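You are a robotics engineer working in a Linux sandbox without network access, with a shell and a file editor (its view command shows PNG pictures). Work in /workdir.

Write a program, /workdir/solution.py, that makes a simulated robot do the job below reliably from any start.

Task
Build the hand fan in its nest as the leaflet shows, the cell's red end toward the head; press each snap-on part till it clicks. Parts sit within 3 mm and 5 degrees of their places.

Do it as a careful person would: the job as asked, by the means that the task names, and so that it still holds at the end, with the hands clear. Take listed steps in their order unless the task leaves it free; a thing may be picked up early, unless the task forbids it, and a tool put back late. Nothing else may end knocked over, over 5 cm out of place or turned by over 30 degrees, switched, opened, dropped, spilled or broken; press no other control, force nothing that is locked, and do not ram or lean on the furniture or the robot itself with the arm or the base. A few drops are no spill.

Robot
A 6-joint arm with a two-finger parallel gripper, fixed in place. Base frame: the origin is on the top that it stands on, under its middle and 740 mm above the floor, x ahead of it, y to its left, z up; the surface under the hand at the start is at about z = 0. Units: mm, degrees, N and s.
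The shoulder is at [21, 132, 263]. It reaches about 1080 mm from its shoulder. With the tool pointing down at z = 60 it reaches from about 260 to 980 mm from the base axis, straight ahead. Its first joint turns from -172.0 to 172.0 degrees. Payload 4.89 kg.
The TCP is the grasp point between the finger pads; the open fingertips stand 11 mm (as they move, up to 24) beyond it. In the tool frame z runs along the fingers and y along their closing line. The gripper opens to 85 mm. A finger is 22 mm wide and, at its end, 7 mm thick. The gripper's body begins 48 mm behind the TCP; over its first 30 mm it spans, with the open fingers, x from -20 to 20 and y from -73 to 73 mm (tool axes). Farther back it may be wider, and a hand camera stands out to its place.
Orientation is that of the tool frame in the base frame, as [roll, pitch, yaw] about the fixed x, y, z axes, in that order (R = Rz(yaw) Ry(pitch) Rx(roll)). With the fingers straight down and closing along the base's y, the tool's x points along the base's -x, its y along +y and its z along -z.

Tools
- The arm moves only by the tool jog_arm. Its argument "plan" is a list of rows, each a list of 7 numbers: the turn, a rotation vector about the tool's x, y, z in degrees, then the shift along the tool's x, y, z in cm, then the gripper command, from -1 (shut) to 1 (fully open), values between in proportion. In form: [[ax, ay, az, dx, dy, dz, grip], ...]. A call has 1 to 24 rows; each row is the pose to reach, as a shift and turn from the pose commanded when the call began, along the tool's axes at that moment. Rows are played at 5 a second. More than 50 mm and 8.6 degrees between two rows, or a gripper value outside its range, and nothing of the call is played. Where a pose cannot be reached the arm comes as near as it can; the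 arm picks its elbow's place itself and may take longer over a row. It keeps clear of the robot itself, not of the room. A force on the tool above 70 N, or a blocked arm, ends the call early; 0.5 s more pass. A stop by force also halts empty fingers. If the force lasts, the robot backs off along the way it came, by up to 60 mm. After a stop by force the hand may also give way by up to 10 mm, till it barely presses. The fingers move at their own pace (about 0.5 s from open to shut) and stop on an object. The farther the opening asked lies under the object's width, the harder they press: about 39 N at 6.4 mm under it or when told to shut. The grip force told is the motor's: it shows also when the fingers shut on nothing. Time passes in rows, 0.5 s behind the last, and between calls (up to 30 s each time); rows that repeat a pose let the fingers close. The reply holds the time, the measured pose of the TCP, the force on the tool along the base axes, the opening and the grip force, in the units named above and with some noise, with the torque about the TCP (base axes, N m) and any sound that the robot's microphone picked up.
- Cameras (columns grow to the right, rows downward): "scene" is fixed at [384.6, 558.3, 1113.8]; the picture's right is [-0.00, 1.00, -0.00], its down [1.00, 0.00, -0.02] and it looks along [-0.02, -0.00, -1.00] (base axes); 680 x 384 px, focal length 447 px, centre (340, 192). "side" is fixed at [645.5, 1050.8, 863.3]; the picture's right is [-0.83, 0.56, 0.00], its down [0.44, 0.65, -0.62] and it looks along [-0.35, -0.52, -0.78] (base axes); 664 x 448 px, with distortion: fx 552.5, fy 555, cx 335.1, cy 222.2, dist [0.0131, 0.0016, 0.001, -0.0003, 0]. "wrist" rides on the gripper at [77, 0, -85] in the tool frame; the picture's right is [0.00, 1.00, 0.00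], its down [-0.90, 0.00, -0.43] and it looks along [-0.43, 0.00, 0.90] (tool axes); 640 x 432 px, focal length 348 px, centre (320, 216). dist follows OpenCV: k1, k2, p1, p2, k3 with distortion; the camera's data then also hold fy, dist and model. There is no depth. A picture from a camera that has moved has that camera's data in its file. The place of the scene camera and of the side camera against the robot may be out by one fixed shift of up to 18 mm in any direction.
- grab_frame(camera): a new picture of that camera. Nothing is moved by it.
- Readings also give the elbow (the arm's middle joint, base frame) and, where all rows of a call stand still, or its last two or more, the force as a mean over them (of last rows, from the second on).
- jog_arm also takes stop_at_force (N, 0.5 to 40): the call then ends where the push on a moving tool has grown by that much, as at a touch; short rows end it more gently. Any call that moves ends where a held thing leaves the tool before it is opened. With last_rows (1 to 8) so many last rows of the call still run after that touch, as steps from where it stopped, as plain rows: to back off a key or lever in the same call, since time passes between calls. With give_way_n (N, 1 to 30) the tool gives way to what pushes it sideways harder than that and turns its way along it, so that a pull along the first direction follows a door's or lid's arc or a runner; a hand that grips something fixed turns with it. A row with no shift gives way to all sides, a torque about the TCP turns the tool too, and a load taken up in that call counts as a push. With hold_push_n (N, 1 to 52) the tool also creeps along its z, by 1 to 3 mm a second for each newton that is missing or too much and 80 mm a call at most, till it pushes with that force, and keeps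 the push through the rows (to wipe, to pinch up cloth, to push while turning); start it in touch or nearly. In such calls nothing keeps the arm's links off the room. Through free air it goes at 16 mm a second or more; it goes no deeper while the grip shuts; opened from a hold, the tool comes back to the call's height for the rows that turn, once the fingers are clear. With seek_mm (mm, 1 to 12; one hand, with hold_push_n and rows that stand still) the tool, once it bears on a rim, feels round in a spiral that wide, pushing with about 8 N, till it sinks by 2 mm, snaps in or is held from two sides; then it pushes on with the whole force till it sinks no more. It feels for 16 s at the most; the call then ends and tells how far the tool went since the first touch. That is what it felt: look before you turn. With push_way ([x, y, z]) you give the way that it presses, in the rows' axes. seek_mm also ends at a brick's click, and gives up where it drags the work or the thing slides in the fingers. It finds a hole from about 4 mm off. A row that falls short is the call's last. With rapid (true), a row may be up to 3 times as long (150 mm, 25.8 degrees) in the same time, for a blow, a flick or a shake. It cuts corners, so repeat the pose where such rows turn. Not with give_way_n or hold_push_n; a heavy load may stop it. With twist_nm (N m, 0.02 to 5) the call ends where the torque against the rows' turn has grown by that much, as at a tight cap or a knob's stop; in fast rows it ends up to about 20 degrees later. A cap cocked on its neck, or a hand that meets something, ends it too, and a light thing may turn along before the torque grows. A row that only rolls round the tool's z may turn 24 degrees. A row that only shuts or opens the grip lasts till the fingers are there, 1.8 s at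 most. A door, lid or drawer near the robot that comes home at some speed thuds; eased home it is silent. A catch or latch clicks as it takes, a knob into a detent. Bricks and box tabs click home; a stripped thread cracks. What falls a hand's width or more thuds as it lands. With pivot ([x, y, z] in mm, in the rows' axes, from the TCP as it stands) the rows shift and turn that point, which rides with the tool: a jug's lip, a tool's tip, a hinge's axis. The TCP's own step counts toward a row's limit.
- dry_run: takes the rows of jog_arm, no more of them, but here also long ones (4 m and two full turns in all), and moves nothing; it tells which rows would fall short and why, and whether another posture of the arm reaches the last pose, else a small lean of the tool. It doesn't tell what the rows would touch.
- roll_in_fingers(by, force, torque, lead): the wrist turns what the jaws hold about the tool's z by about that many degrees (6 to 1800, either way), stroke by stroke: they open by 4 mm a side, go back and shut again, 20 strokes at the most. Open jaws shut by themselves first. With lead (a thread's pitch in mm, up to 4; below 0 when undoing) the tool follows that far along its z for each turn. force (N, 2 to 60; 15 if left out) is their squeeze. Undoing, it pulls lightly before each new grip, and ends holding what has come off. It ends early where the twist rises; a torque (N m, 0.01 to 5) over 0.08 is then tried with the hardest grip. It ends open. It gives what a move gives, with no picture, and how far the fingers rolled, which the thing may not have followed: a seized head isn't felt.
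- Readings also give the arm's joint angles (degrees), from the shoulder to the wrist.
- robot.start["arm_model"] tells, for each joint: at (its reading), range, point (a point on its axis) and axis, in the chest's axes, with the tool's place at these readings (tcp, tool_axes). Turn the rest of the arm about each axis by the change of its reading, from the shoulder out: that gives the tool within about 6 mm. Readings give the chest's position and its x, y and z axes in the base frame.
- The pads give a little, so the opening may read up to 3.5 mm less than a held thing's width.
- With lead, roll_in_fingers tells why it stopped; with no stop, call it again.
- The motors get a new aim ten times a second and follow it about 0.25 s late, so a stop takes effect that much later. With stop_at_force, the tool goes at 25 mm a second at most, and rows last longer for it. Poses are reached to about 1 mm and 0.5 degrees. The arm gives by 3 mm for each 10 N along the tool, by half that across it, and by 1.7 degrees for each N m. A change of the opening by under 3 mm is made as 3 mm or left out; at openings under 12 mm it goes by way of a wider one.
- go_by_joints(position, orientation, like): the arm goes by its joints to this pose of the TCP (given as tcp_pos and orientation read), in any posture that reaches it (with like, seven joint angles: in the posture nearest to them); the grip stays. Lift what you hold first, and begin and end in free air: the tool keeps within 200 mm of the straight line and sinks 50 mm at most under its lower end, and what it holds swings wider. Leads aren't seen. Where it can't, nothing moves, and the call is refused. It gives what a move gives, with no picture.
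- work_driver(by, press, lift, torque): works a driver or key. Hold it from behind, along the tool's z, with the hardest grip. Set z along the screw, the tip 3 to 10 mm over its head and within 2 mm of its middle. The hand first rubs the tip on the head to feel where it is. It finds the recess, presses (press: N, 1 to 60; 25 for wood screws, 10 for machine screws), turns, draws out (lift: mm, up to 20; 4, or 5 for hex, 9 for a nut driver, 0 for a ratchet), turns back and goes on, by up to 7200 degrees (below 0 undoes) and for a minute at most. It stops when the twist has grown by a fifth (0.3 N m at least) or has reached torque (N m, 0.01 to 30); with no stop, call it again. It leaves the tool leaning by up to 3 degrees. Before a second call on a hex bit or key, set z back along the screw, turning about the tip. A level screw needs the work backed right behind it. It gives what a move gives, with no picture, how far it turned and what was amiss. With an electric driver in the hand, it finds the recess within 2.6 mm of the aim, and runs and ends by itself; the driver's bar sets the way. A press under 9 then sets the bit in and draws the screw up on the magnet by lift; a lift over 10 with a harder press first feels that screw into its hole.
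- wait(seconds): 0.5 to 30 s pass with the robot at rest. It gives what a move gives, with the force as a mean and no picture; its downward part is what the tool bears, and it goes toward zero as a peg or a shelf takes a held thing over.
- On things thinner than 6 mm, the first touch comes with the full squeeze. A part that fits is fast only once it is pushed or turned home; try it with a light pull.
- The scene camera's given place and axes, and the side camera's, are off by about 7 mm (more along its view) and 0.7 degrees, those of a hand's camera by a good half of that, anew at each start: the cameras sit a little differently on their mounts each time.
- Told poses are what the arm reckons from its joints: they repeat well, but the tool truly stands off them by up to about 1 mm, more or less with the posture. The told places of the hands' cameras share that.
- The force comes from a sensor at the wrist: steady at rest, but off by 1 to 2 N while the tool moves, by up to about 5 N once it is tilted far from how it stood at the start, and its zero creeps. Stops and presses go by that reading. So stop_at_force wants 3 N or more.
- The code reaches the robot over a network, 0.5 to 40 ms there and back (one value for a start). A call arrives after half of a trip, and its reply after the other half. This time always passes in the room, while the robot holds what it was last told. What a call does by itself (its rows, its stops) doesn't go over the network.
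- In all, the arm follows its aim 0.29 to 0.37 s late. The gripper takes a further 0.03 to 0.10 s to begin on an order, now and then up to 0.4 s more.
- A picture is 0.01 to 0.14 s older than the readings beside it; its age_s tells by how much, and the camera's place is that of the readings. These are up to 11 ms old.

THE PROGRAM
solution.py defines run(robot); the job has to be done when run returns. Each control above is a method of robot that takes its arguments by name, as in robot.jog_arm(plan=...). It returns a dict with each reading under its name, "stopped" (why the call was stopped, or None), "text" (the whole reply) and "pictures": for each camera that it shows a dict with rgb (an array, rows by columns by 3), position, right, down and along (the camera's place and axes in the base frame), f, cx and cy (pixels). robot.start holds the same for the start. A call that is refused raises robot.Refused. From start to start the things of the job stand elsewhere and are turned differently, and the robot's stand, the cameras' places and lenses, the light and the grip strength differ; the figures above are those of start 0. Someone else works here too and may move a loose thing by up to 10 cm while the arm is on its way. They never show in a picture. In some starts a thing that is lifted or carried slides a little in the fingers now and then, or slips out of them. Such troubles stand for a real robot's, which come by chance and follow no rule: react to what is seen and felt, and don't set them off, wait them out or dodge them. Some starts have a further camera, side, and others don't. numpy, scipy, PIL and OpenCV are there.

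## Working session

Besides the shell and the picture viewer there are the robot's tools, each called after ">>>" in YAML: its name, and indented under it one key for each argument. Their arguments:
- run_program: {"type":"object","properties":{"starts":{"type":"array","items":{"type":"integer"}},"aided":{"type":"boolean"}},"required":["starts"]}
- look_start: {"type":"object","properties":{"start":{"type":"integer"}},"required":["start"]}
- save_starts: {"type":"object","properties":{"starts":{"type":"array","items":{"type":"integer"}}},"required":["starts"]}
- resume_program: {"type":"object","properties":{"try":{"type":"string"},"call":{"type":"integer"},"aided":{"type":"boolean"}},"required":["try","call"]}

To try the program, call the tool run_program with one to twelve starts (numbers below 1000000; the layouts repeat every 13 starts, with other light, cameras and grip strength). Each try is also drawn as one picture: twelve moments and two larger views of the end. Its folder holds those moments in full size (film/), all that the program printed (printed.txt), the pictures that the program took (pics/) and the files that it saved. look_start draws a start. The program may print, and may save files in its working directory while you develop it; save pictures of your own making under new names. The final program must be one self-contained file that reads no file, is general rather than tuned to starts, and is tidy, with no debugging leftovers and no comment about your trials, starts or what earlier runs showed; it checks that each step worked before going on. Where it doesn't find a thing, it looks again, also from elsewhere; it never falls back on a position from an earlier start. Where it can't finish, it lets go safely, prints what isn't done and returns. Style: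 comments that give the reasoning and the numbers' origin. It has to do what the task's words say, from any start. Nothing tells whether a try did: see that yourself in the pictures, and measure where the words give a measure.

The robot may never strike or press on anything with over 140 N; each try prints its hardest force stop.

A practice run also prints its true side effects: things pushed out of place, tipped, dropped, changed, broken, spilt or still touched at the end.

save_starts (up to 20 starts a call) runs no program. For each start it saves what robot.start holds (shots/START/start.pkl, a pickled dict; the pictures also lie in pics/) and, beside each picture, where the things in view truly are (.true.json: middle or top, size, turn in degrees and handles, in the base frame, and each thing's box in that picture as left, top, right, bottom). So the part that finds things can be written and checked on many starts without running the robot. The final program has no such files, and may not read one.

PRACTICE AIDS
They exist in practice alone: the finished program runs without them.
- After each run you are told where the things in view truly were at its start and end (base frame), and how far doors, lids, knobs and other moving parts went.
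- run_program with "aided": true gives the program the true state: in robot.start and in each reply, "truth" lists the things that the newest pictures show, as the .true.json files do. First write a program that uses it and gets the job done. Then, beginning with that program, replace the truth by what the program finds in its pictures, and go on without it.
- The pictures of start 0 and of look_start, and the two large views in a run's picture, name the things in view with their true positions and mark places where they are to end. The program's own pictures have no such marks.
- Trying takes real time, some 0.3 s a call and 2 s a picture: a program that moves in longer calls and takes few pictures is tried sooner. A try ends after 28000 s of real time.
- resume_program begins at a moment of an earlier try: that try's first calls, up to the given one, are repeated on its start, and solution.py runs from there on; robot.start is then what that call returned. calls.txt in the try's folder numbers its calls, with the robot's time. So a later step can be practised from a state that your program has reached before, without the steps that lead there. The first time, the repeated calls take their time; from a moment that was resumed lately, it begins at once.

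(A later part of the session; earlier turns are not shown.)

```bash
cd /workdir; cat src/h_job.py
```

```text
# ---------------------------------------------------------------- watching the bench

FAIR_PATCH = 0.25  # a part that lies free scores 0.5 to 1; one that is tipped or half hidden, half of that


def gaze(place, yaw, height, slant=0.27):
    """The upright tool pose that puts the camera this high over a place, and slant times as far to one side.

    At a slant of 0.27 the place is in the finger-free part of the picture, at 0.7 between the open fingers.
    """
    return flat(place, yaw) @ shift(slant * height - CAMERA[0, 3], 0, height + CAMERA[2, 3]) @ DOWN


class Surveyor:
    """Takes the hand camera about and keeps the room's list of things up to date."""

    def __init__(self, robot):
        self.robot, self.arm = robot, Arm(robot)
        self.room = Room(self.arm.linkage)
        self.mount = np.eye(4)
        self.loose = list(LOOKS)  # the things that lie about
        self.looks = dict(LOOKS)  # how each of them lies now
        self.lost = {}  # name: where a thing was when it went missing
        self.stations = []  # the tool poses from which the nest is watched,
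        self.earlier = {}  # and the views from there after the last step that worked, by the station's number

    def look(self):
        picture = self.robot.grab_frame(camera='wrist')['pictures']['wrist']
        return View(picture, self.mount, at(self.arm.pose), self.arm.gap)

    def hand(self):
        return hand_points(round(max(self.arm.gap, self.arm.opening)))

    def pace(self):
        return 1

    def reach(self, T, onward=(), via=()):
        """Goes to T, by way of via if it can, if the robot can get there and on through the onward poses."""
        hand, here, linkage = self.hand(), self.arm.goal, self.arm.linkage
        for stops in ([here, *via, T], [here, T], [here, linkage.at_ease(here), linkage.at_ease(T), T]):
            rows = all(map(linkage.solve, stops)) and self.room.route(stops, hand, self.pace())
            if rows and self.arm.accepts([*rows, *onward]):
                self.arm.follow(rows)
                return True
        return False

    def go(self, *targets, via=lambda T: ()):
        """Goes to the first of the poses that the robot can get to, and gives its number."""
        for number, T in enumerate(targets):
            if self.reach(T, via=via(T)):
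                return number
        raise Trouble('no way leads there')

    def view_from(self, place, yaws, height, slant=0.27, leans=(0,)):
        """A view of a place. Leaning from or toward the base, the hand gets to places that are too near or too far."""
        hand, relief, across = self.hand(), self.room.relief(20), np.cross(Z, place - self.arm.linkage.origin)
        poses = [pose(place) @ turn(across, lean) @ pose(-place) @ gaze(place, yaw, height, slant)
                 for lean in leans for yaw in yaws]
        self.go(*(T for T in poses if self.room.fits(T, hand, relief)))
        return self.look()

    def views_round(self, place, yaw, height, slant=0.27, leans=(0, 15, -15, 30, -30)):
        """Yields views of a place from one side after the other, as far as the arm gets there."""
        self.arm.opening = WIDEST
        for side in (180, 90, 270, 0):
            with contextlib.suppress(Trouble):
                yield self.view_from(place, yaw + side + np.array([0, 20, -20]), height, slant, leans)

    def watch_nest(self):
        self.arm.opening = WIDEST
        views = {number: self.look() for number, T in self.stations if self.reach(T)}
        self.stations.reverse()  # the next round begins where this one ended
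        return views

    def find_nest(self):
        # With the camera 420 mm up, the fingers pass over all things, of which the leaflet is the highest.
        self.arm.move(flat(at(self.arm.goal), bearing(self.arm.goal[:3, 0]), 335) @ DOWN)
        pictures, origin = self.robot.start['pictures'], self.arm.linkage.origin
        for aside in (-30, 30, 0, None):
            for N in (N for name in ('scene', 'wrist') for N in nest_candidates(View(pictures[name]))[:2]):
                self.room.things['nest'] = NEST, N
                view = self.view_from(at(N), bearing(N[:3, 0]) + np.array([180, 160, 200, 135, 225]), 420)
                N = search([view], NEST, [N @ turn(Z, d) for d in range(-6, 7, 2)], lattice(50, 1.5))[0]
                N, support = refine([view], NEST, N, (5, 5, 4, 0, 0, 3))
                if support > 0.4:
                    self.room.things['nest'] = NEST, flat(at(N), bearing(N[:3, 0]))
                    return view
                del self.room.things['nest']
            if aside is not None:
                # The arm may be hiding the nest. The scene camera hangs over the bench, so there is room near it.
                angle = bearing(pictures['scene']['position'] - origin) + aside
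                self.go(gaze(origin + 500 * heading(angle), angle + 180, 420))
                pictures = {name: self.robot.grab_frame(camera=name)['pictures'][name] for name in ('scene', 'wrist')}
        raise Trouble('the nest is not to be seen')

    def find_leaflet(self, view):
        guesses = [self.room['nest'] @ shift(110, y) @ turn(Z, yaw) for y in range(-210, 211, 70)
                   for yaw in range(-12, 13)]
        L, support = refine([view], LEAFLET, search([view], LEAFLET, guesses, lattice(70, 2))[0], (5, 5, 0, 0, 0, 3))
        self.room.things['leaflet'] = LEAFLET, L

    def calibrate(self, first):
        """Finds how the hand camera truly sits: only then do views of the nest from all sides agree."""
        N = self.room['nest']
        views = [first, *self.views_round(apply(N, (-50, 0, 0)), bearing(N[:3, 0]), 200, leans=[0])]
        guesses = [shift(z=z) @ N for z in range(-18, 19, 3)]
        rough = [search([view], NEST, guesses, lattice(24, 1))[0] for view in views]
        seen = [refine([view], NEST, T, (5, 5, 5, 0.5, 0.5, 3), (5, 3, 2))[0] for view, T in zip(views, rough)]
        # The camera's told place is off by some 4 mm and 0.5 degrees.
        N, support = refine(views, NEST, N, (5, 5, 0, 0, 0, 3), (2, 3, 2, 1.5), None, (4, 4, 7, 0.5, 0.5, 0.5), seen)
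        if support < 0.6:
            raise Trouble('the views of the nest do not agree')
        self.room.things['nest'] = NEST, N
        self.mount = inv(first.told) @ first.camera
        self.earlier = dict(enumerate(views[1:]))
        self.stations = sorted(((number, view.hand) for number, view in self.earlier.items()),
                               key=lambda station: self.arm.linkage.solve(station[1])[0][5])
        return views

    def overviews(self, height):
        """Pictures that between them show all of the bench in front of the leaflet, as far as the arm reaches."""
        N, linkage = self.room['nest'], self.arm.linkage
        places = apply(N, list(itertools.product(range(-430, 140, 40), range(-500, 501, 40), [0])))
        radii = norm((places - linkage.origin)[:, :2], axis=1)
        places = places[(radii > 130) & (radii < 1050)]
        hand, relief = self.hand(), self.room.relief(20)
        stations = [gaze(place, yaw, height) for place in places[::3] for yaw in range(0, 360, 45)]
        stations = [T for T in stations if norm((at(T) - linkage.origin)[:2]) > 370 and linkage.margin(T) > 5
                    and self.room.fits(T, hand, relief)]
        # The fingers leave the picture free down to a little under its middle; a border keeps whole parts inside.
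        lens = View(self.robot.start['pictures']['wrist'])
        pixels = np.array([lens.project(places, T @ CAMERA) for T in stations])
        shows = lens.inside(pixels, 35) & (pixels[..., 1] < lens.centre[1] + 0.13 * lens.focal[1])
        views, unseen = [], np.ones(len(places), bool)
        while (shows & unseen).sum(1).max() > 4:
            travel = [norm(at(T) - at(self.arm.goal)) + 2 * apart(T, self.arm.goal)[1] for T in stations]
            best = np.argsort(np.divide(travel, 60) - (shows & unseen).sum(1) - 99 * (shows & unseen).any(1))[:12]
            unseen &= ~shows[best[self.go(*(stations[k] for k in best))]]
            views.append(self.look())
        return views

    def likeness(self, name, view):
        """For each pixel, from 0 to 1, how much it has the thing's colour; nan where a known thing may have it too."""
        colour, plates = LOOKS[name].colour, {'rest', 'holder'}
        alike = {other for other, look in LOOKS.items() if look.colour == colour}
        known = view.silhouette(self.room.bodies({'leaflet', 'nest', 'fan', 'shell', 'cell'} | alike))
        image = np.where(known, np.nan, view.colours[colour])
        if name in self.lost and name not in plates and colour in ('blue', 'green'):
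            # It may have fallen on a blue plate, whose sheen also tints the board. The plates' rims are left out.
            mask = view.silhouette(self.room.bodies(plates), 1).astype(np.uint8)
            mask = cv2.erode(mask, np.ones((7, 7))) > 0
            mask &= ~view.silhouette(view.robot + self.room.bodies(set(self.room.things) - plates))
            if mask.any():
                image[mask] = view.off_hue(mask)[mask]
        return image

    def patches(self, name, views):
        """Scores and level poses of the best four patches on the bench that have about the thing's colour and size."""
        look, found = LOOKS[name], []
        images = (self.likeness(name, view) for view in views)
        # A board that stands on edge fills little of its footprint, so failing all else a faint patch counts for it.
        least = FAIR_PATCH / 2 if name == 'board' else FAIR_PATCH
        for score, F in views and candidates(mosaic(views, images, look.height), look, least):
            x, y, _ = apply(inv(self.room['nest']), at(F))
            if -480 < x < 250 and abs(y) < 620:
                found.append((score, shift(z=self.room.floor(at(F)) * (look.tumble > 90)) @ F))
        return ([patch for patch in found if patch[0] > FAIR_PATCH] or found)[:4]

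    def enter(self, name, T, look=None):
        self.looks[name] = look or LOOKS[name]
        self.room.things[name] = LOOKS[name].shape, T
        self.lost.pop(name, None)

    def lose(self, name):
        self.lost[name] = at(self.room.things.pop(name)[1]) * (1, 1, 0)

    def find_all(self, names, views):
        """Looks for things that lie as they usually do, the larger ones first."""
        for name in names:
            self.room.things.pop(name, None)
        for name in names:
            fits = [(score, *identify(views, LOOKS[name], F)) for score, F in self.patches(name, views)]
            score, T, support = max(fits, key=lambda fit: fit[0] * fit[2], default=(0, None, 0))
            if score * support > 0.2:
                self.enter(name, T)

    def survey(self):
        view = self.find_nest()
        self.find_leaflet(view)
        views = self.calibrate(view)
        self.find_leaflet(view)
        self.find_all(self.loose, views + self.overviews(360))

    def check_neighbours(self, place, views):
        """Measures the things round a place anew: a falling part may have knocked them, and the fingers pass close."""
        for name in self.loose:
            look = self.looks[name]
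            if name in self.room.things and norm(self.room.bodies([name])[0] - place, axis=1).min() < 70:
                T, support = measure(best_views(views, look.shape, self.room[name]), look, self.room[name], 12, 12)
                if support > 0.5:
                    self.enter(name, T, look)

    def on_bench(self, name, views):
        """Yields fits for the patches in the views, each made from all sides close by."""
        look = LOOKS[name]
        anchor = look.shape.middle if look.patch is None else look.patch.mean(0)
        for _, F in self.patches(name, views)[:3]:
            place = apply(F @ look.lying, anchor)
            yaw, height = bearing(place - self.arm.linkage.origin), 150 + look.shape.radius
            # Only a slanting view shows the end faces of a small part that lies on its side.
            close = list(self.views_round(place, yaw, height, 0.7 if look.shape.radius < 30 else 0.27))
            if close:
                self.check_neighbours(place, close)
                masks = [np.nan_to_num(self.likeness(name, view)) for view in close]
                yield measure_fallen(close, masks, look, place + lattice(21, 3, 9), anchor)

    def in_nest(self, name):
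        """Yields a fit for what is new on the nest and the fan. Pale on pale, a part shows only as a change."""
        views = {number: view for number, view in self.watch_nest().items() if number in self.earlier}
        masks = [view.changes(self.earlier[number]) for number, view in views.items()]
        for view, mask in zip(views.values(), masks):
            view.keep(mask > 0.3)
        if views:
            places = apply(self.room['nest'], np.mgrid[-195:70:3, -75:76:3, 10:75:3].reshape(3, -1).T)
            # The change is densest at a part's middle, or at the shell's broad head.
            anchor = LOOKS[name].shape.middle * (name != 'shell', 1, 1)
            yield measure_fallen(list(views.values()), masks, LOOKS[name], places, anchor)

    def near_last_place(self, name):
        """Yields fits for a thing around the place where it went missing, and in the nest."""
        place = self.lost[name]
        at_nest = self.room.beside_nest(place) < 15
        if at_nest:
            yield from self.in_nest(name)
        views = self.views_round(place, bearing(place - self.arm.linkage.origin), 330)
        yield from self.on_bench(name, list(itertools.islice(views, 3)))
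        if not at_nest:
            yield from self.in_nest(name)

    def all_over(self, name, height):
        """Yields fits for a thing anywhere on the bench. The others may have been moved too, so they are found anew."""
        views = self.overviews(height)
        self.find_all([other for other in self.loose if other != name and self.looks[other] is LOOKS[other]], views)
        yield from self.on_bench(name, views)

    def seek(self, name):
        """Gives the pose of a missing thing. Right fits show half of their edges or more, false ones up to half."""
        best = None, 0
        searches = [self.near_last_place(name)] if name in self.lost else []
        for fits in (*searches, self.all_over(name, 330), self.all_over(name, 260)):
            for fit in fits:
                best = max(best, fit, key=lambda fit: fit[1])
                if best[1] > 0.6:
                    break
            if best[1] > 0.45:
                break
        if best[1] < 0.38:
            raise Missing(f'the {name} is nowhere to be seen')
        return best[0]

    def locate(self, name):
        """Makes sure that the room has the thing, and notes how it lies."""
        if name in self.room.things:
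            return
        usual, T = LOOKS[name], self.seek(name)
        if name == 'board' and T[2, 0] > 0.98 and T[2, 2] > 0:
            # On its components its two ends look alike, but the top edge is the lower one.
            T = T @ shift(z=9.9) @ turn(X, 180) @ shift(z=-9.9)
        fallen = usual._replace(colour=None, period=360)
        for look in [usual] + [fallen._replace(lying=BOARD_ON_BACK)] * (name == 'board'):
            F = T @ inv(look.lying)
            level = flat(at(F), bearing(F[:3, 0]), self.room.floor(at(F)) * (look.tumble > 0))
            if np.less(apart(F, level), (3, 8)).all():
                self.enter(name, level @ look.lying, look)
                return
        self.enter(name, T, fallen._replace(lying=inv(flat(apply(T, usual.shape.middle), 0)) @ T, play=(0.5, 1, 1)))

    def fallen(self, name):
        return self.looks[name].colour is None

    def stands(self, name):
        """Whether this is the board, standing in the holder's slot."""
        return self.looks[name] is STANDING_BOARD

    def sight(self, name, view, radius, swivel):
        """Measures a loose thing anew from close by."""
        look, T = self.looks[name], self.room[name]
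        if self.stands(name):
            # It leans in the slot by a few degrees.
            H = self.sight('holder', view, radius, 3)
            foot = min((H @ slot for slot in SLOTS), key=lambda foot: apart(foot, T)[1])
            T = search([view], look.shape, [foot @ turn(Y, pitch) for pitch in range(-8, 9, 2)], lattice(0, 1))[0]
            T, support = refine([view], look.shape, T, (0.2, 2, 0.1, 0, 5, 2), (4, 3, 2, 1.5))
        else:
            if name == 'holder' and 'cell' in self.room.things:
                view.hide(*self.room.things['cell'])
            T, support = measure([view], look, T, radius, swivel)
            if name in ('board', 'cover') and not self.fallen(name):
                # From far above, their two ends look much the same.
                other, better = measure([view], look, end_for_end(look, T), 4, 3)
                if better > max(0.6, support + 0.1):
                    self.enter(name, other)
                    raise Trouble(f'the {name} lies the other way round')
        # Glare can bleach a part, so the better its edges match, the less of its colour has to show.
        colourless = look.colour and view.tint(coloured(look, T), look.colour) < min(0.3, 0.95 - support)
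        if colourless or support < (0.3 if self.fallen(name) else 0.4):
            self.lose(name)
            raise Trouble(f'the {name} is no longer where it was seen')
        self.enter(name, T, look)
        return T
```

```bash
cd /workdir; cat src/i_hand.py
```

```text
# ---------------------------------------------------------------- picking up and setting down

Grip = collections.namedtuple('Grip', 'tool width')  # the tool's pose in the part's frame, and what the pads hold


def grip_at(x, tips, width, yaw, lean=0, lying=shift()):
    """Fingers at the place x of a part, their ends at the height tips, leaning toward the camera's side."""
    # The more the 22 mm wide fingers lean, the nearer to their lower corner the place has to be for them to cover it.
    corner = np.clip(lean / 3.5, -11, 11)
    tips += (11 - abs(corner)) * abs(np.sin(np.radians(lean)))
    tool = shift(x, 0, tips) @ turn(Z, yaw) @ turn(Y, lean) @ shift(-corner, 0, reach_of_tips(width)) @ DOWN
    return Grip(inv(lying) @ tool, width)


def upright_grips(name):
    """The grips with which a part can be fitted, best first: the camera sees most when it looks toward the head."""
    x, tips, width = PARTS[name][:3]
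    if name == 'shell':
        return [grip_at(x + along, tips + up, width, yaw, lean)
                for yaw in (0, 180) for lean in (0, 8, -8) for up in (0, 4) for along in (0, 15, -20)]
    return [grip_at(x, tips, width, yaw) for yaw in ((180, 0) if LOOKS[name].period == 360 else range(0, 360, 15))]


def pinch_grips(name, T):
    """Grips for moving a part that has any pose T; first those from its upper side, for they can set it upright."""
    look, ranked = LOOKS[name], []
    solids = [faces(body) for body in look.shape.bodies]
    # Leaning, the hand reaches farther; with the part near one edge of the pads, they get past a neighbour or a wall.
    stances = [(lean, 0) for lean in range(-60, 51, 10)]
    stances += [(sign * lean, sign * aside) for sign in (1, -1) for lean in (0, 10, 20, 30)
                for aside in {7, 7 + lean / 3.5}]
    for P, width in PINCHES[name]:
        across = (T @ P)[:3, 1]
        if abs(across[2]) > 0.5:
            continue
        ahead = unit(np.cross(across, Z))
        F = inv(T) @ pose(at(T @ P), np.c_[ahead, across, np.cross(ahead, across)])
        hand = hand_points(min(WIDEST, round(width + 10)))
        # The last 2 mm of the pads hold poorly, so on a low part the tips have to go almost down to what it lies on.
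        for depth, yaw, (lean, aside) in itertools.product((6, 5, 3.7, 2.5, 1.5), (0, 180), stances):
            tool = F @ grip_at(0, -depth, width, yaw, lean).tool @ shift(aside)
            # On their way down, neither the fingers nor the palm may meet the part itself.
            points = np.vstack([apply(tool, hand) + height * T[2, :3] for height in (1, 6, 12, 18)])
            points = points[norm(points - look.shape.middle, axis=1) < look.shape.radius + 2]
            if not any(((points @ planes[:, :3].T + planes[:, 3]).max(1) < 1).any() for planes in solids):
                rank = max(slope(-(look.lying @ tool)[:3, 2]), 20) + 0.3 * abs(lean) + 2 * abs(aside)
                ranked.append((rank + 60 * abs(across[2]) + 40 / depth + width / 4, Grip(tool, width)))
    return [grip for _, grip in sorted(ranked, key=lambda item: item[0])]


def postures(name, held, width):
    """Poses over a level frame in which to let go of a part that is held askew, best first.

    The hand cannot lean far enough to set every part upright, and need not: a part that is let go with its middle
    over its underside tips onto that. Failing this, it is left on its side, to be taken again.
    """
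    look, hand, ranked = LOOKS[name], hand_points(min(WIDEST, round(width + 7))), []
    for lean, roll in itertools.product(range(-70, 46, 5), range(-30, 31, 10)):
        W = turn(Y, lean) @ turn(X, roll) @ DOWN
        corners, middle = apply(W @ held, look.shape.corners), apply(W @ held, look.shape.middle)
        lowest = corners[corners[:, 2].argmin()]
        rise = max(-lowest[2], 0.5 - apply(W, hand)[:, 2].min())
        up = (W @ held @ inv(look.lying))[:3, 2]
        tilt = slope(up)
        rights_itself = tilt < 10 or tilt < 90 and (lowest - middle)[:2] @ unit(up[:2]) > 1
        rank = middle[2] + rise + 2 * (lowest[2] + rise) + (tilt / 20 if rights_itself else 100 + abs(tilt - 90) / 2)
        ranked.append((rank, shift(-middle[0], -middle[1], rise) @ W @ held))
    return [S for _, S in sorted(ranked, key=lambda item: item[0])[:40:3]]


class Handler(Surveyor):
    def __init__(self, robot):
        super().__init__(robot)
        self.load = None  # the name of the part in the fingers,
        self.held = None  # its pose in the tool frame,
        self.width = None  # its width between the pads,
        self.askew = False  # and whether that pose is unfit or unsure, so that it has to be set down and found anew
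        self.failed = []  # tool poses at which the fingers met something or got no hold
        self.doubt = None  # the support under which a part is taken to have slid

    def hand(self):
        load = LOOKS[self.load].shape.placed(self.held) if self.load else []
        if self.load == 'shell':  # should it slide, its head droops
            load += SHELL.placed(self.held @ turn(Y, 17) @ shift(z=-18))
        return np.vstack([super().hand(), *(skin(body, 10) for body in load)])

    def pace(self):
        """Parts are carried at 100 mm a second, so that one that slips out is not flung."""
        return 0.42 if self.load else 1

    def holding(self):
        """Empty fingers come to the opening asked; a part stops them 10 mm short of it, less what the pads give."""
        return self.arm.gap > self.arm.opening + 3

    def has_failed(self, W):
        """How often the fingers were at about this tool pose in vain."""
        return sum(np.less(apart(W, other), (4, 15)).all() for other in self.failed)

    def roomy(self, name, grips):
        """Yields the grips for which the robot has room, with the opening to come down with; the roomiest first."""
        T, coarse = self.room[name], self.room.relief(4, [name])
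        ease = functools.cache(lambda k: self.room.fits(T @ grips[k].tool, BODY, coarse, 40)
                               and self.arm.linkage.margin(T @ grips[k].tool))
        left = list(range(len(grips)))
        # The joints' margin, and the fingers' distance from other things and from the part. Failed grips come last.
        demands = (12, 8, 7), (1, 8, 7), (1, 2, 6), (1, 0.7, 3)
        for failures, (joints, margin, play) in itertools.product((0, 1), demands):
            fine = self.room.relief(margin, [name], at(T), 4)
            for k in left.copy():
                G, opening = T @ grips[k].tool, min(WIDEST, round(grips[k].width + 2 * play))
                points = apply(G, sweep_points(grips[k].width, opening))
                if (points[:, 2] >= fine(points)).all() and ease(k) > joints and self.has_failed(G) <= failures:
                    left.remove(k)
                    yield *grips[k], opening

    def close_on(self, name, width):
        """Grips a part. Without a proper hold the fingers open as wide as before, lest it stay wedged between them."""
        arm, opening = self.arm, self.arm.opening
        self.lose(name)
        with contextlib.suppress(Trouble):
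            arm.grip(width - 10)
            # The thin shell gives by 5 mm in the grip, the pads by up to 3.5 mm, and a fallen part may turn between
            # them. A wider gap means that something else is held as well.
            if self.holding() and -(8 if name == 'shell' or self.fallen(name) else 3.5) < arm.gap - width < 1.5:
                return
        arm.grip(opening)
        raise Trouble(f'the fingers did not get hold of the {name}')

    def take(self, name, grips):
        """Picks a part up with the first of the grips that the robot can get to; False if there is none."""
        arm, period, T = self.arm, self.looks[name].period, self.room[name]
        for tool, width, arm.opening in itertools.islice(self.roomy(name, grips), 40):
            if self.reach(shift(z=40) @ T @ tool, [T @ tool]):
                break
        else:
            return False
        G, T = T @ tool, self.sight(name, self.look(), 9, 36 if period < 360 else 12)
        if period < 360:
            tool = inv(T) @ pose(at(T) - at(G @ inv(tool))) @ G  # a round part may have any turn in the hand
        arm.move(shift(z=32) @ T @ tool)
        arm.feel((T @ tool)[2, 3], 4)
        self.failed.append(T @ tool)
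        if arm.pose[2, 3] > (T @ tool)[2, 3] + 2:
            self.lose(name)
            raise Trouble(f'the fingers met something over the {name}')
        # The part may have been moved while the hand came down.
        T = self.sight(name, self.look(), 4, 3)
        miss = six_of(inv(T @ tool) @ arm.pose)
        if norm(miss[:2]) > 3:
            raise Trouble(f'the {name} is not in the middle of the fingers')
        self.close_on(name, width)
        self.failed.pop()
        # The pads centre the part between them, but leave it as it was along them.
        self.load, self.held, self.width = name, shift(-miss[0], 0, -miss[2]) @ inv(tool), width
        self.askew = self.fallen(name)
        arm.rise(15)
        return True

    def in_hand(self, view):
        """Measures how the load sits in the fingers."""
        shape, pads = LOOKS[self.load].shape, view.hand @ shift(z=20)
        # The thin shell gives in the grip, and all of it gets narrower.
        squash = np.diag([1, self.arm.gap / self.width if shape is SHELL else 1, 1, 1])
        gripped = view.hand @ self.held @ squash
        # One picture hardly tells the distance of a small part, so that is taken from where the part was gripped.
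        freedom = (3, 1, 2, 1, 3, 2) if shape is SHELL else (1.5, 0.5, 0.15, 0.3, 2 if shape is BOARD else 0.5, 1)
        T, support = refine([view], shape, gripped, freedom, (5, 3, 2, 1.5), pads)
        # For the same reason a slide shows, but cannot be measured well enough to fit the part by. A part that sits as
        # it was gripped shows 0.58 of its edges or more, unless the light is poor: then a fresh grip shows no more.
        self.askew = support < self.doubt or abs(six_of(inv(gripped) @ T)[0]) > 1.5
        if self.askew or not self.holding():
            self.doubt = max(0.3, min(self.doubt, support - 0.05))
            raise Trouble(f'the {self.load} has slid in the fingers')
        self.held = inv(view.hand) @ T @ inv(squash)
        view.hide(shape, T)

    def let_go(self):
        """Opens just enough to free the load, and leaves upward."""
        self.arm.ease()
        self.lost[self.load], self.load = at(self.arm.goal @ self.held) * (1, 1, 0), None
        self.arm.grip(self.width + 7)
        self.arm.rise(35)

    def layings(self):
        """Yields poses of the load on free places of the bench, from one that is near by and little turned on."""
        look, origin, now = LOOKS[self.load], self.arm.linkage.origin, self.arm.goal
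        relief, outline = self.room.relief(25), np.vstack([skin(body, 20) for body in look.shape.bodies])
        for S in postures(self.load, self.held, self.width) if self.askew else [look.lying]:
            for place in self.room.free_places(at(now))[::2]:
                # Turned along with the arm at first, for then the hand leans the same way to the base as now.
                swing = bearing(place - origin) - bearing(at(now) - origin)
                swing += bearing(now[:3, 1]) - bearing((S @ inv(self.held))[:3, 1])
                for T in (flat(place, swing + yaw) @ S for yaw in sorted(range(-150, 181, 30), key=abs)):
                    if (relief(apply(T, outline)) < 0).all():
                        yield T

    def put_aside(self, suits=lambda T: True):
        """Sets the load down on the bench, in a pose that suits."""
        name, arm, touched = self.load, self.arm, []
        hand, relief = hand_points(min(WIDEST, round(self.width + 7))), self.room.relief(25)
        for T in self.layings():
            W = T @ inv(self.held)
            if (all(norm(at(T) - place) > 50 for place in touched) and arm.linkage.margin(W) > 8
                    and self.room.fits(shift(z=3) @ W, hand, relief, 40) and suits(T)
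                    and self.reach(shift(z=28) @ W, [W])):
                arm.feel(W[2, 3] - 10, 2)
                if arm.pose[2, 3] < W[2, 3] + 10 + self.askew * LOOKS[name].shape.radius / 6:
                    self.let_go()
                    if not self.askew:
                        self.enter(name, T)
                    return
                touched.append(at(T))
                arm.rise(20)
        raise Trouble(f'there is no room to set the {name} down')

    def shoves(self, name):
        """Yields the two ends of strokes with which the shut fingers can push a part, best toward a free place."""
        shape, T, linkage = LOOKS[name].shape, self.room[name], self.arm.linkage
        corners, middle, fingers = apply(T, shape.corners), apply(T, shape.middle), sweep_points(0, 0)
        everything, others = (self.room.relief(1.5, without, middle, 4) for without in ((), [name]))
        coarse, goal = self.room.relief(4, [name]), bearing(self.room.free_places(middle)[0] - middle)
        low, top, across = corners[:, 2].min(), corners[:, 2].max(), np.cross(Z, middle - linkage.origin)

        def free(W, relief):
            points = apply(W, fingers)
            return (points[:, 2] >= relief(points)).all()

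        # A long stroke needs a clear way for the part. A short one is only to make it lie differently.
        heights, swerves = np.arange(low + 2, top - 2, 4), sorted(range(-150, 181, 30), key=abs)
        for tips, stroke, swerve in itertools.product(heights, (40, 22, 14), swerves):
            way = heading(goal + swerve)
            if stroke == 40 and any(others(corners + d * way).max() > low + 2 for d in (10, 20, 30, 40)):
                continue
            for lean, yaw in itertools.product((0, 20, -20, 40, -40), (0, 90, 180, 270)):
                W = turn(across, lean) @ turn(Z, bearing(way) + yaw) @ shift(z=reach_of_tips(0)) @ DOWN
                W = flat(middle, 0, tips - apply(W, fingers)[:, 2].min()) @ W
                # From the part's middle the fingers are drawn back till they can come down beside it.
                line = (pose(-back * way) @ W for back in range(8, 70, 2))
                start = next((S for S in line if free(S, everything)), None)
                if start is not None and not self.has_failed(start):
                    ends = start, pose(stroke * way) @ start
                    if (all(free(S, others) for S in between(*ends, 4))
                            and all(linkage.margin(S) > 3 and self.room.fits(S, BODY, coarse, 40) for S in ends)):
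                        yield ends

    def shove(self, name):
        """Pushes a part that no grip can get at a little way, with 4 N at the most."""
        arm = self.arm
        arm.opening = 0
        for start, end in itertools.islice(self.shoves(name), 20):
            if self.reach(shift(z=40) @ start, [start, end]):
                self.failed.append(start)
                arm.feel(start[2, 3], 4)
                if arm.pose[2, 3] < start[2, 3] + 2:
                    arm.call(between(arm.goal, end, 2), stop_at_force=4)
                    arm.move(pose(3 * unit(at(start) - at(end))) @ arm.goal)
                return

    def take_suited(self, name, grips):
        """Picks a part up with one of the grips; if it lies too near, too far or hemmed in, only moves it: False."""
        if self.take(name, grips):
            return True
        T, arm = self.room[name], self.arm
        if self.stands(name) or not self.take(name, pinch_grips(name, T)):
            if not self.stands(name):
                self.shove(name)
            self.lose(name)
            raise Trouble(f'the hand cannot get at the {name}')
        relief = self.room.relief(8)

        def workable(G, width):
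            over = shift(z=40) @ G
            return (self.room.fits(shift(z=1) @ G, hand_points(round(width + 14)), relief, 40)
                    and arm.linkage.margin(G) > 3 and arm.accepts([*arm.linkage.swing(arm.goal, over), G]))

        self.put_aside(lambda S: self.askew or norm(at(S) - at(T)) > 50
                       and any(workable(S @ tool, width) for tool, width in grips))
        return False
```

```bash
cd /workdir; cat src/j_build.py
```

```text
# ---------------------------------------------------------------- building the fan

HARDEST = 55  # N; snap fits take up to 45 N, and the robot stops itself at 70 N
CATCH = 14  # N; enough to slide a part down a chamfer, and harmless on a rim


class Builder(Handler):
    def placings(self, name, base, seats, held, width):
        """Those of a part's seats in the base at which the robot has room when it holds the part so."""
        # The grips were chosen to clear the fixtures and what is in them, by less than a relief could tell.
        hand, relief = hand_points(round(width + 7)), self.room.relief(2, [name, base, 'nest', 'board', 'cell'])
        tools = [self.room[base] @ seat @ inv(held) for seat in seats]
        return [seat for seat, W in zip(seats, tools)
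                if self.arm.linkage.margin(W) > 3 and self.room.fits(W, hand, relief, 40)]

    def seats(self, name, held):
        """A part's poses in its base; a round part is turned so that the camera is over the handle if it can be."""
        if LOOKS[name].period == 360:
            return [PARTS[name].seat]
        return [PARTS[name].seat @ turn(Z, yaw - bearing(held[0, :3])) for yaw in (180, 160, 200, 135, 225, 90, 270, 0)]

    def refit(self, base, views):
        """Measures the holder, the nest, or the fan, which lies level in the nest but has some play in it."""
        if base == 'holder':
            return self.sight(base, views[0], 5, 3)
        shape, T = self.room.things[base]
        # The camera's height is known no better than the tool's, so the height has some freedom in the fit.
        F, support = refine(views, shape, T, (1, 1, 0.4, 0.15, 0.15, 0.7), (5, 3, 2, 1.5))
        if support < 0.3:
            raise Trouble(f'the {base} is not where it should be')
        self.room.things[base] = shape, flat(at(F), bearing(F[:3, 0]), T[2, 3])
        return self.room[base]

    def gate(self, T):
        """A pose beside the nest on the way to T, so that a load is not carried along over the open fan."""
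        N = self.room['nest']
        side = apply(inv(N), at(self.arm.goal))[1]
        return [N @ shift(0, np.clip(side, -130, 130)) @ inv(N) @ T] if abs(side) > 60 else []

    def aim(self, base, seats, height):
        """Brings the load this high over a seat. Gives the tool pose that would seat it, from one picture of both."""
        seats = self.placings(self.load, base, seats, self.held, self.width)
        tools = [shift(z=height) @ self.room[base] @ seat @ inv(self.held) for seat in seats]
        seat = seats[self.go(*tools) if base == 'holder' else self.go(*tools, via=self.gate)]
        view = self.look()
        self.in_hand(view)
        return self.refit(base, [view]) @ seat @ inv(self.held)

    def left(self, W):
        """How far the tool still is over W."""
        return self.arm.pose[2, 3] - W[2, 3]

    def press(self, W, limit, slack=2.5, past=2.5):
        """Goes down to and past W in steps of 1.5 mm, or 5 N, till a click. The limit holds within the slack of W."""
        arm = self.arm
        for _ in range(60):
            if arm.clicked or self.left(W) < -past or arm.push > (limit if self.left(W) < slack else CATCH):
                break
            # The hand gives way to side forces, so that a chamfer can lead the part; while free, it keeps over W.
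            x, y, _ = 0.7 * (arm.force / (2 * STIFFNESS) + (at(W) - at(arm.pose)) * (arm.push < 3))
            arm.call([shift(x, y, -1.5) @ arm.goal])
        arm.ease()

    def probe(self, base, W, limit):
        """Presses toward W; a part that catches is lifted and tried a little to each side. True once it is in."""
        arm = self.arm
        rings = [r * heading(a) for r in (0.6, 1.2) for a in (0, 180, 90, 270, 45, 225, 135, 315)]
        # The fingertips clear the fan by under 2 mm when they seat the knob or the cap. If that slides up the pads
        # and they bear on the fan, they pry it off again; so it is rather let go and pushed home from above.
        past = 0 if self.load in ('knob', 'cap') else 2.5
        for number, offset in enumerate([0 * X] + rings):
            aside = pose(self.room[base][:3, :3] @ offset) @ W
            if number:
                arm.settle(shift(z=self.left(W) + 2.5) @ aside)
            # A snap begins 1 mm over W, and rims catch from 4 mm up. If the part stops between the two wherever
            # it is tried, it sits lower in the fingers than it was taken to.
            slack = 2.5 if number < 5 else 4
            self.press(aside, limit, slack, past)
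            if arm.clicked or self.left(W) < slack:
                return True
        return False

    def stand_board(self):
        """The board lies flat but goes in upright, so it is taken at a slant and stood in the holder's slot."""
        self.locate('holder')
        H = self.room['holder']
        yaws = bearing(at(H) - self.arm.linkage.origin) + np.array([180, 135, 225, 90, 270, 0])
        H, support = identify([self.view_from(at(H), yaws, 200)], LOOKS['holder'], H)
        if support < 0.4:
            self.lose('holder')
            raise Trouble('the holder is no longer where it was seen')
        self.room.things['holder'] = HOLDER, H
        # The fingers' corners go near the top edge, so that they stay over the slot's posts. Of a board on its back
        # they take the socket, for its edges lie too low.
        x, tips, width = (6, 1.5, 8.5) if self.fallen('board') else (8, 0.4, 26)
        grips = [grip_at(x, tips, width, 0, lean, self.looks['board'].lying) for lean in (40, 35)]
        # With the camera on its upper side the hand can lean farther now, and then needs less room at the holder.
        grips += [grip_at(x - 2, tips, width, 180, lean, self.looks['board'].lying) for lean in (-55, -60)]
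        grips = [grip for grip in grips if self.placings('board', 'holder', SLOTS, inv(grip.tool), 26)]
        if not grips:
            raise Missing('there is no room to stand the board in the holder')
        if self.take_suited('board', grips):
            self.width = 26  # however it is held, the fingers have to open wider than the board to leave it
            self.slot_board()

    def slot_board(self):
        W = self.aim('holder', SLOTS, 16)
        self.arm.settle(shift(z=10.5) @ W)
        if not self.probe('holder', W, 4):
            self.askew = True
            raise Trouble('the board misses the slot of the holder')
        self.let_go()
        self.enter('board', W @ self.held, STANDING_BOARD)

    def pick(self, name):
        base = 'nest' if name == 'shell' else 'fan'
        grips = [grip for grip in upright_grips(name)
                 if self.placings(name, base, self.seats(name, inv(grip.tool)), inv(grip.tool), grip.width)]
        if not grips:
            raise Missing(f'there is no room to fit the {name}')
        return self.take_suited(name, grips)

    def insert(self, name):
        """Lowers the load onto its seat and, if the fingers can follow it there, presses it home."""
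        arm, part = self.arm, PARTS[name]
        stroke = part.mouth - part.seat[2, 3]
        W = self.aim('nest' if name == 'shell' else 'fan', self.seats(name, self.held), stroke + 8)
        if name == 'tail':
            # It has to pass the handle's end, 1.5 mm off, before it comes in over the tab.
            outboard = pose(-1.5 * self.room['fan'][:3, 0]) @ W
            arm.settle(shift(z=stroke + 2) @ outboard)
            self.press(outboard, CATCH, past=-15.5)
            arm.call([pose(at(W) - at(outboard)) @ arm.goal])
        else:
            arm.settle(shift(z=stroke + 2) @ W)
        if name in ('shell', 'cell'):
            # The shell only lies in the nest. The fingers meet the shell's walls with the cell 6 mm over its seat.
            self.press(W, 4, 8.5)
            seated = self.left(W) < (2.5 if name == 'shell' else 8.5)
        else:
            # The board does not snap: it slides down its guides to the shell's floor.
            seated = self.probe('fan', W, CATCH if name == 'board' else HARDEST)
        if not seated:
            self.askew = True  # it may not be held as it was taken to be
            raise Trouble(f'the {name} does not go in')
        self.let_go()

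    def push_home(self, name):
        """Presses a part that lies on its seat home with the fingertips; on the motor they straddle the shaft."""
        arm, part = self.arm, PARTS[name]
        arm.opening = 8 if name == 'motor' else 0
        tools = [self.room['fan'] @ part.seat @ grip_at(part.x, part.top, arm.opening, yaw).tool for yaw in (180, 0)]
        W = tools[self.go(*(shift(z=15) @ W for W in tools))]
        arm.feel(W[2, 3] - 3)
        self.press(W, HARDEST, 6)
        arm.rise(35)

    def on_seat(self, name):
        """Looks whether a part that was let go or lost over the nest lies on its seat."""
        if name not in self.lost or self.room.beside_nest(self.lost[name]) > 0:
            return False
        look, views = STANDING_BOARD if name == 'board' else LOOKS[name], list(self.watch_nest().values())
        seat = self.refit('nest' if name == 'shell' else 'fan', views) @ PARTS[name].seat
        # Until it is pressed, the cell lies on its contacts, aslant or level, its middle 5 to 7 mm up.
        rise, slant = (8.5, 12) if name == 'cell' else (2.5, 3.5)
        guesses = [seat @ shift(z=rise / 2) @ turn(Z, yaw) @ turn(Y, pitch)
                   for yaw in (range(0, 72, 4) if name == 'rotor' else [0]) for pitch in np.linspace(-slant, slant, 7)]
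        T = search(views, look.shape, guesses, lattice(2, 1, rise / 2))[0]
        freedom = (2, 2, 2, 2 * (name != 'cell'), 2, 2 * bool(look.period))
        T, support = refine(views, look.shape, T, freedom, (3, 2, 1.5))
        # The shell's own edges give a support of up to 0.55 without the part, which adds 0.2 or more.
        without = refine(list(self.earlier.values()), look.shape, T, freedom, (3, 2, 1.5))[1]
        # The task allows 3 mm and 5 degrees. Of the board only the top edge shows well; its guides keep it upright.
        edge = shift(z=19.8 * (name == 'board'))
        error = inv(seat @ edge) @ T @ edge
        yaw = abs(bearing(error[:3, 0])) * (look.period == 360)
        if (support < max(0.5, without + 0.11) or norm(error[:2, 3]) > 2 or abs(error[2, 3]) > rise or yaw > 3.5
                or slope(error[:3, 2]) > slant and name != 'board' or not right_way_round(name, views, T)):
            return False
        if name == 'shell':
            self.room.things['fan'] = SHELL, flat(at(T), bearing(T[:3, 0]), NEST_TOP)
        return True

    def recover(self):
        """Gets the hand free after a step has failed."""
        arm = self.arm
        arm.ease()
        if self.load and (arm.clicked or not self.holding()):
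            self.let_go()
        elif arm.pose[2, 3] < 130:
            arm.rise(30)

    def advance(self, name):
        """Does the next thing that the part needs; True once it is fitted."""
        if self.load:
            self.put_aside()
        elif self.arm.clicked:
            return True
        elif self.on_seat(name):
            if not PARTS[name].top:
                return True
            self.push_home(name)
        else:
            self.locate(name)
            if name == 'board' and (self.looks[name] is LOOKS[name] or self.looks[name].lying is BOARD_ON_BACK):
                self.stand_board()
            elif self.fallen(name):
                self.take_suited(name, [])
            elif self.pick(name):
                self.insert(name)
        return False

    def install(self, name):
        self.arm.clicks, self.failed, self.doubt = 0, [], 0.55
        for _ in range(30):
            try:
                if self.advance(name):
                    break
            except Trouble as trouble:
                print(f'{name}: {trouble}')
                with contextlib.suppress(Trouble):
                    self.recover()
        else:
            raise Missing(f'the {name} could not be fitted')
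        self.loose.remove(name)
        if name != 'shell':
            fan, T = self.room.things['fan']
            shape = BOARD_TOP if name == 'board' else LOOKS[name].shape
            self.room.things['fan'] = fan.plus(shape, PARTS[name].seat), T
        with contextlib.suppress(Trouble):
            self.earlier = self.watch_nest()
            self.refit('fan', list(self.earlier.values()))

    def leave(self):
        """Ends with the hand empty and clear; a load that is left over is lowered till it bears."""
        with contextlib.suppress(Trouble):
            if self.load:
                self.put_aside()
        with contextlib.suppress(Trouble):
            if self.load:
                self.arm.feel(0, 3)
                self.let_go()
                self.arm.rise(60)


def run(robot):
    builder, to_do = Builder(robot), list(PARTS)
    try:
        builder.survey()
        while to_do:
            builder.install(to_do[0])
            to_do.pop(0)
        print('The fan is built.')
    except (Trouble, Missing) as trouble:
        print(f'Stopped: {trouble}. Not fitted: {", ".join(to_do)}.')
    builder.leave()
```

```bash
cd /workdir; sed -n '108,150p' runs/074_start214/log.txt | cut -c1-220; echo ......; sed -n '140,160p' runs/074_start140/log.txt | cut -c1-220
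```

```text
   fit on_seat KNOB ['087', '088', '089', '090'] [239.45 550.06  50.66] yaw 179.8 tilt [ 0.76 -1.4 ] moved [ 0.27  0.09 -0.18  0.76 -4.9   0.  ] sup 0.88 
   before 0.26
  on seat knob
  push_home
  press 0.8(0.1,-0.2) 0.6(0.1,-0.3)F8,1,1 0.6(-0.1,-0.2)F10,1,-0 0.4(0.0,-0.4)F15,-0,3 0.2(-0.3,-0.4)F17,2,2 0.2(-0.2,-0.4)F19,1,2 -0.8(-0.2,-0.2)F22,2,3 CLICK gap 0.0
   fit refit FAN ['091', '092', '093', '094'] [169.   550.4   12.32] yaw 179.7 tilt [ 0.01 -0.06] moved [-0.08 -0.02  0.12  0.01 -0.06 -0.08] sup 0.81 
== tail call 514 t 717.6 MB 356
   fit sight TAIL ['095'] [318.75 155.6    0.21] yaw 72.4 tilt [0. 0.] moved [-0.68 -1.01  0.2   0.    0.    0.56] sup 0.57 tint 0.96
   fit sight TAIL ['096'] [318.44 155.57   0.86] yaw 73.0 tilt [0. 0.] moved [-0.12  0.28  0.65  0.    0.    0.59] sup 0.53 tint 0.96
  take tail True lean 0 w 34 gap 34.4 call 522
   fit in_hand TAIL ['097'] [304.49 550.43  57.82] yaw 179.3 tilt [-0.13  0.39] moved [ 0.26 -0.37 -0.06 -0.04  0.48 -0.2 ] sup 0.59 
   fit refit FAN ['097'] [169.07 551.33  12.78] yaw 179.7 tilt [0.03 0.05] moved [-0.06 -0.94  0.58  0.03  0.05 -0.04] sup 0.93 
  press 14.0(-1.5,-0.5)  gap 34.4
  press 13.6(0.3,-0.1) 13.6(0.2,-0.1)F5,1,1 13.6(0.2,0.0)F8,2,-1 13.5(-0.0,-0.1)F13,2,3 13.5(-0.2,-0.1)F14,3,1  gap 34.4
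  press 1.7(0.4,-0.3) 1.6(0.4,-0.4)F5,1,1  gap 34.4
   fit refit FAN ['098', '099', '100', '101'] [169.05 550.41  12.37] yaw 179.8 tilt [-0.05 -0.08] moved [ 0.02  0.92  0.17 -0.05 -0.08  0.12] sup 0.81 
   fit on_seat TAIL ['098', '099', '100', '101'] [304.35 549.86  24.45] yaw 179.8 tilt [-0.14 -1.35] moved [-0.51  0.1   0.03 -0.14  2.15 -0.  ] sup 0.35 
   before 0.17
  FALLEN tail ['102', '103', '104', '105'] at [317.7 549.8  35.6] tilt 2 sup 0.35 true None None 45s
  FALLEN tail ['109'] at [ -5.6 324.1  28.9] tilt 52 sup 0.55 true None None 18s
  take tail False False gap 85.1 call 601
  take tail False False gap 85.1 call 601
  SHOVE tail from [ -9.13 289.59  55.52] to [ -7.7 300.4  55.5] lean 0 F [0.  0.3 0.2]
>>> tail: the hand cannot get at the tail
   dry would fall short: row 2, 3, 4, 5, 6, 7, 8 (row 2: the arm would meet the robot's body; short by 7.0 mm and 0.0 degrees; another posture of the arm rea
   dry would fall short: row 2, 3, 4, 5, 6, 7, 8 (row 2: the arm would meet the robot's body; short by 7.0 mm and 0.0 degrees; another posture of the arm rea
   dry would fall short: row 3, 4, 5, 6, 7 (row 3: the arm would meet the robot's body; short by 39.0 mm and 0.0 degrees; another posture of the arm reaches 
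   dry would fall short: row 3, 4, 5, 6, 7, 8, 9, 10, 11, 12, 13, 14, 15 (row 3: the arm would meet the robot's body; short by 33.0 mm and 0.0 degrees; no cl
   dry would fall short: row 3, 4, 5, 6, 7, 8, 9, 10, 11, 12, 13, 14, 15 (row 3: the arm would meet the robot's body; short by 33.0 mm and 0.0 degrees; no cl
   dry would fall short: row 3, 4, 5, 6, 7, 8, 19, 20, 21, 22 (row 3: the arm would meet the robot's body; short by 39.0 mm and 0.0 degrees; no clear posture
   dry would fall short: row 3, 4, 5, 6, 7, 8, 9, 10, 11, 12, 13, 14, 15, 16, 17, 18 (row 3: the arm would meet the robot's body; short by 33.0 mm and 0.0 de
   dry would fall short: row 3, 4, 5, 6, 7, 8, 9, 10, 11, 12, 13, 14, 15, 16, 17, 18 (row 3: the arm would meet the robot's body; short by 33.0 mm and 0.0 de
   dry would fall short: row 3, 4, 5, 6, 7, 21, 22, 23, 24 (row 3: the arm would meet the robot's body; short by 39.0 mm and 0.0 degrees; no clear posture re
   dry would fall short: row 2, 3, 4, 5, 6, 7, 8, 9, 10, 11 (row 2: the arm would meet the robot's body; short by 14.0 mm and 0.0 degrees; another posture of
   dry would fall short: row 2, 3, 4, 5, 6, 7, 8, 9, 10, 11 (row 2: the arm would meet the robot's body; short by 14.0 mm and 0.0 degrees; another posture of
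   dry would fall short: row 3, 4, 5, 6, 7 (row 3: the arm would meet the robot's body; short by 39.0 mm and 0.0 degrees; another posture of the arm reaches 
   dry would fall short: row 2, 3, 4, 5, 6, 7, 8, 9, 10, 11, 12 (row 2: the arm would meet the robot's body; short by 11.0 mm and 0.0 degrees; another postur
   dry would fall short: row 2, 3, 4, 5, 6, 7, 8, 9, 10, 11, 12 (row 2: the arm would meet the robot's body; short by 11.0 mm and 0.0 degrees; another postur
   dry would fall short: row 3, 4, 5, 6, 7 (row 3: the arm would meet the robot's body; short by 39.0 mm and 0.0 degrees; another posture of the arm reaches 
   dry would fall short: row 3, 4, 5, 6 (row 3: the arm would meet the robot's body; short by 33.0 mm and 0.0 degrees; another posture of the arm reaches the
   dry would fall short: row 3, 4, 5, 6 (row 3: the arm would meet the robot's body; short by 33.0 mm and 0.0 degrees; another posture of the arm reaches the
   dry would fall short: row 3, 4, 5, 6, 7 (row 3: the arm would meet the robot's body; short by 39.0 mm and 0.0 degrees; another posture of the arm reaches 
   dry would fall short: row 3, 4, 5 (row 3: the arm would meet the robot's body; short by 33.0 mm and 0.0 degrees; another posture of the arm reaches the la
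......
   fit sight CAP ['123'] [ 866.15 -123.01   -0.02] yaw 0.0 tilt [0. 0.] moved [ 0.2  -0.13 -0.02  0.    0.    0.  ] sup 0.96 tint 0.92
   fit sight CAP ['124'] [ 865.62 -122.84   -0.05] yaw 0.0 tilt [0. 0.] moved [-0.54  0.17 -0.03  0.    0.    0.  ] sup 0.84 tint 0.92
  take cap True lean 0 w 32 gap 32.0 call 751
   fit in_hand CAP ['125'] [550.55  30.22  72.84] yaw -90.6 tilt [ 0.13 -0.16] moved [ 0.24  0.22 -0.11  0.08 -0.33  0.05] sup 0.70 
   fit refit FAN ['125'] [550.12  29.84  12.33] yaw 89.6 tilt [ 0.01 -0.01] moved [-0.02  0.36  0.13  0.01 -0.01  0.08] sup 0.86 
  press 1.9(-0.1,0.0) 1.4(0.1,-0.1)F4,1,1 1.4(0.2,-0.3)F8,1,1 1.4(0.4,-0.4)F10,-1,0 1.3(0.2,-0.5)F16,3,2 .. -1.3(-0.0,-0.4)F23,2,2 -2.3(0.1,-0.1)F24,1,1 -2.7(0.3,-0.2)F28,-1,3 CLICK gap 31.6
   #779 STOP None HEARD pop F [4.6, 0.2, 6.3] gap 31.6 tcp [549.5, 29.2, 78.2]
   fit refit FAN ['126', '127', '128', '129'] [550.47  29.79  12.36] yaw 89.6 tilt [0.04 0.11] moved [-0.04 -0.35  0.16  0.04  0.11 -0.03] sup 0.72 
   fit on_seat CAP ['126', '127', '128', '129'] [550.34  30.22  56.22] yaw 89.6 tilt [ 0.42 -0.53] moved [-0.61  0.13  1.66  0.42 -1.7   0.  ] sup 0.60 
   before 0.23
  on seat cap
  push_home
  press 1.1(0.4,-0.4)F3,0,0 0.9(0.4,-0.5)F8,0,2 0.7(0.3,-0.6)F11,0,3 0.6(-0.1,-0.4)F15,1,1 0.5(0.0,-0.6)F18,-0,3 0.4(-0.1,-0.5)F21,2,2 -0.5(0.1,-0.2)F24,-1,2 CLICK gap 0.0
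   fit refit FAN ['130', '131', '132', '133'] [550.42  29.94  12.41] yaw 89.6 tilt [0.05 0.09] moved [ 0.15  0.05  0.21  0.05  0.09 -0.01] sup 0.76 
>>> The fan is built.
mount [ 0.15 -0.95 -5.03 -0.15 -0.38  0.55] time 1225.8 cpu 198 pictures 133 calls 821
```

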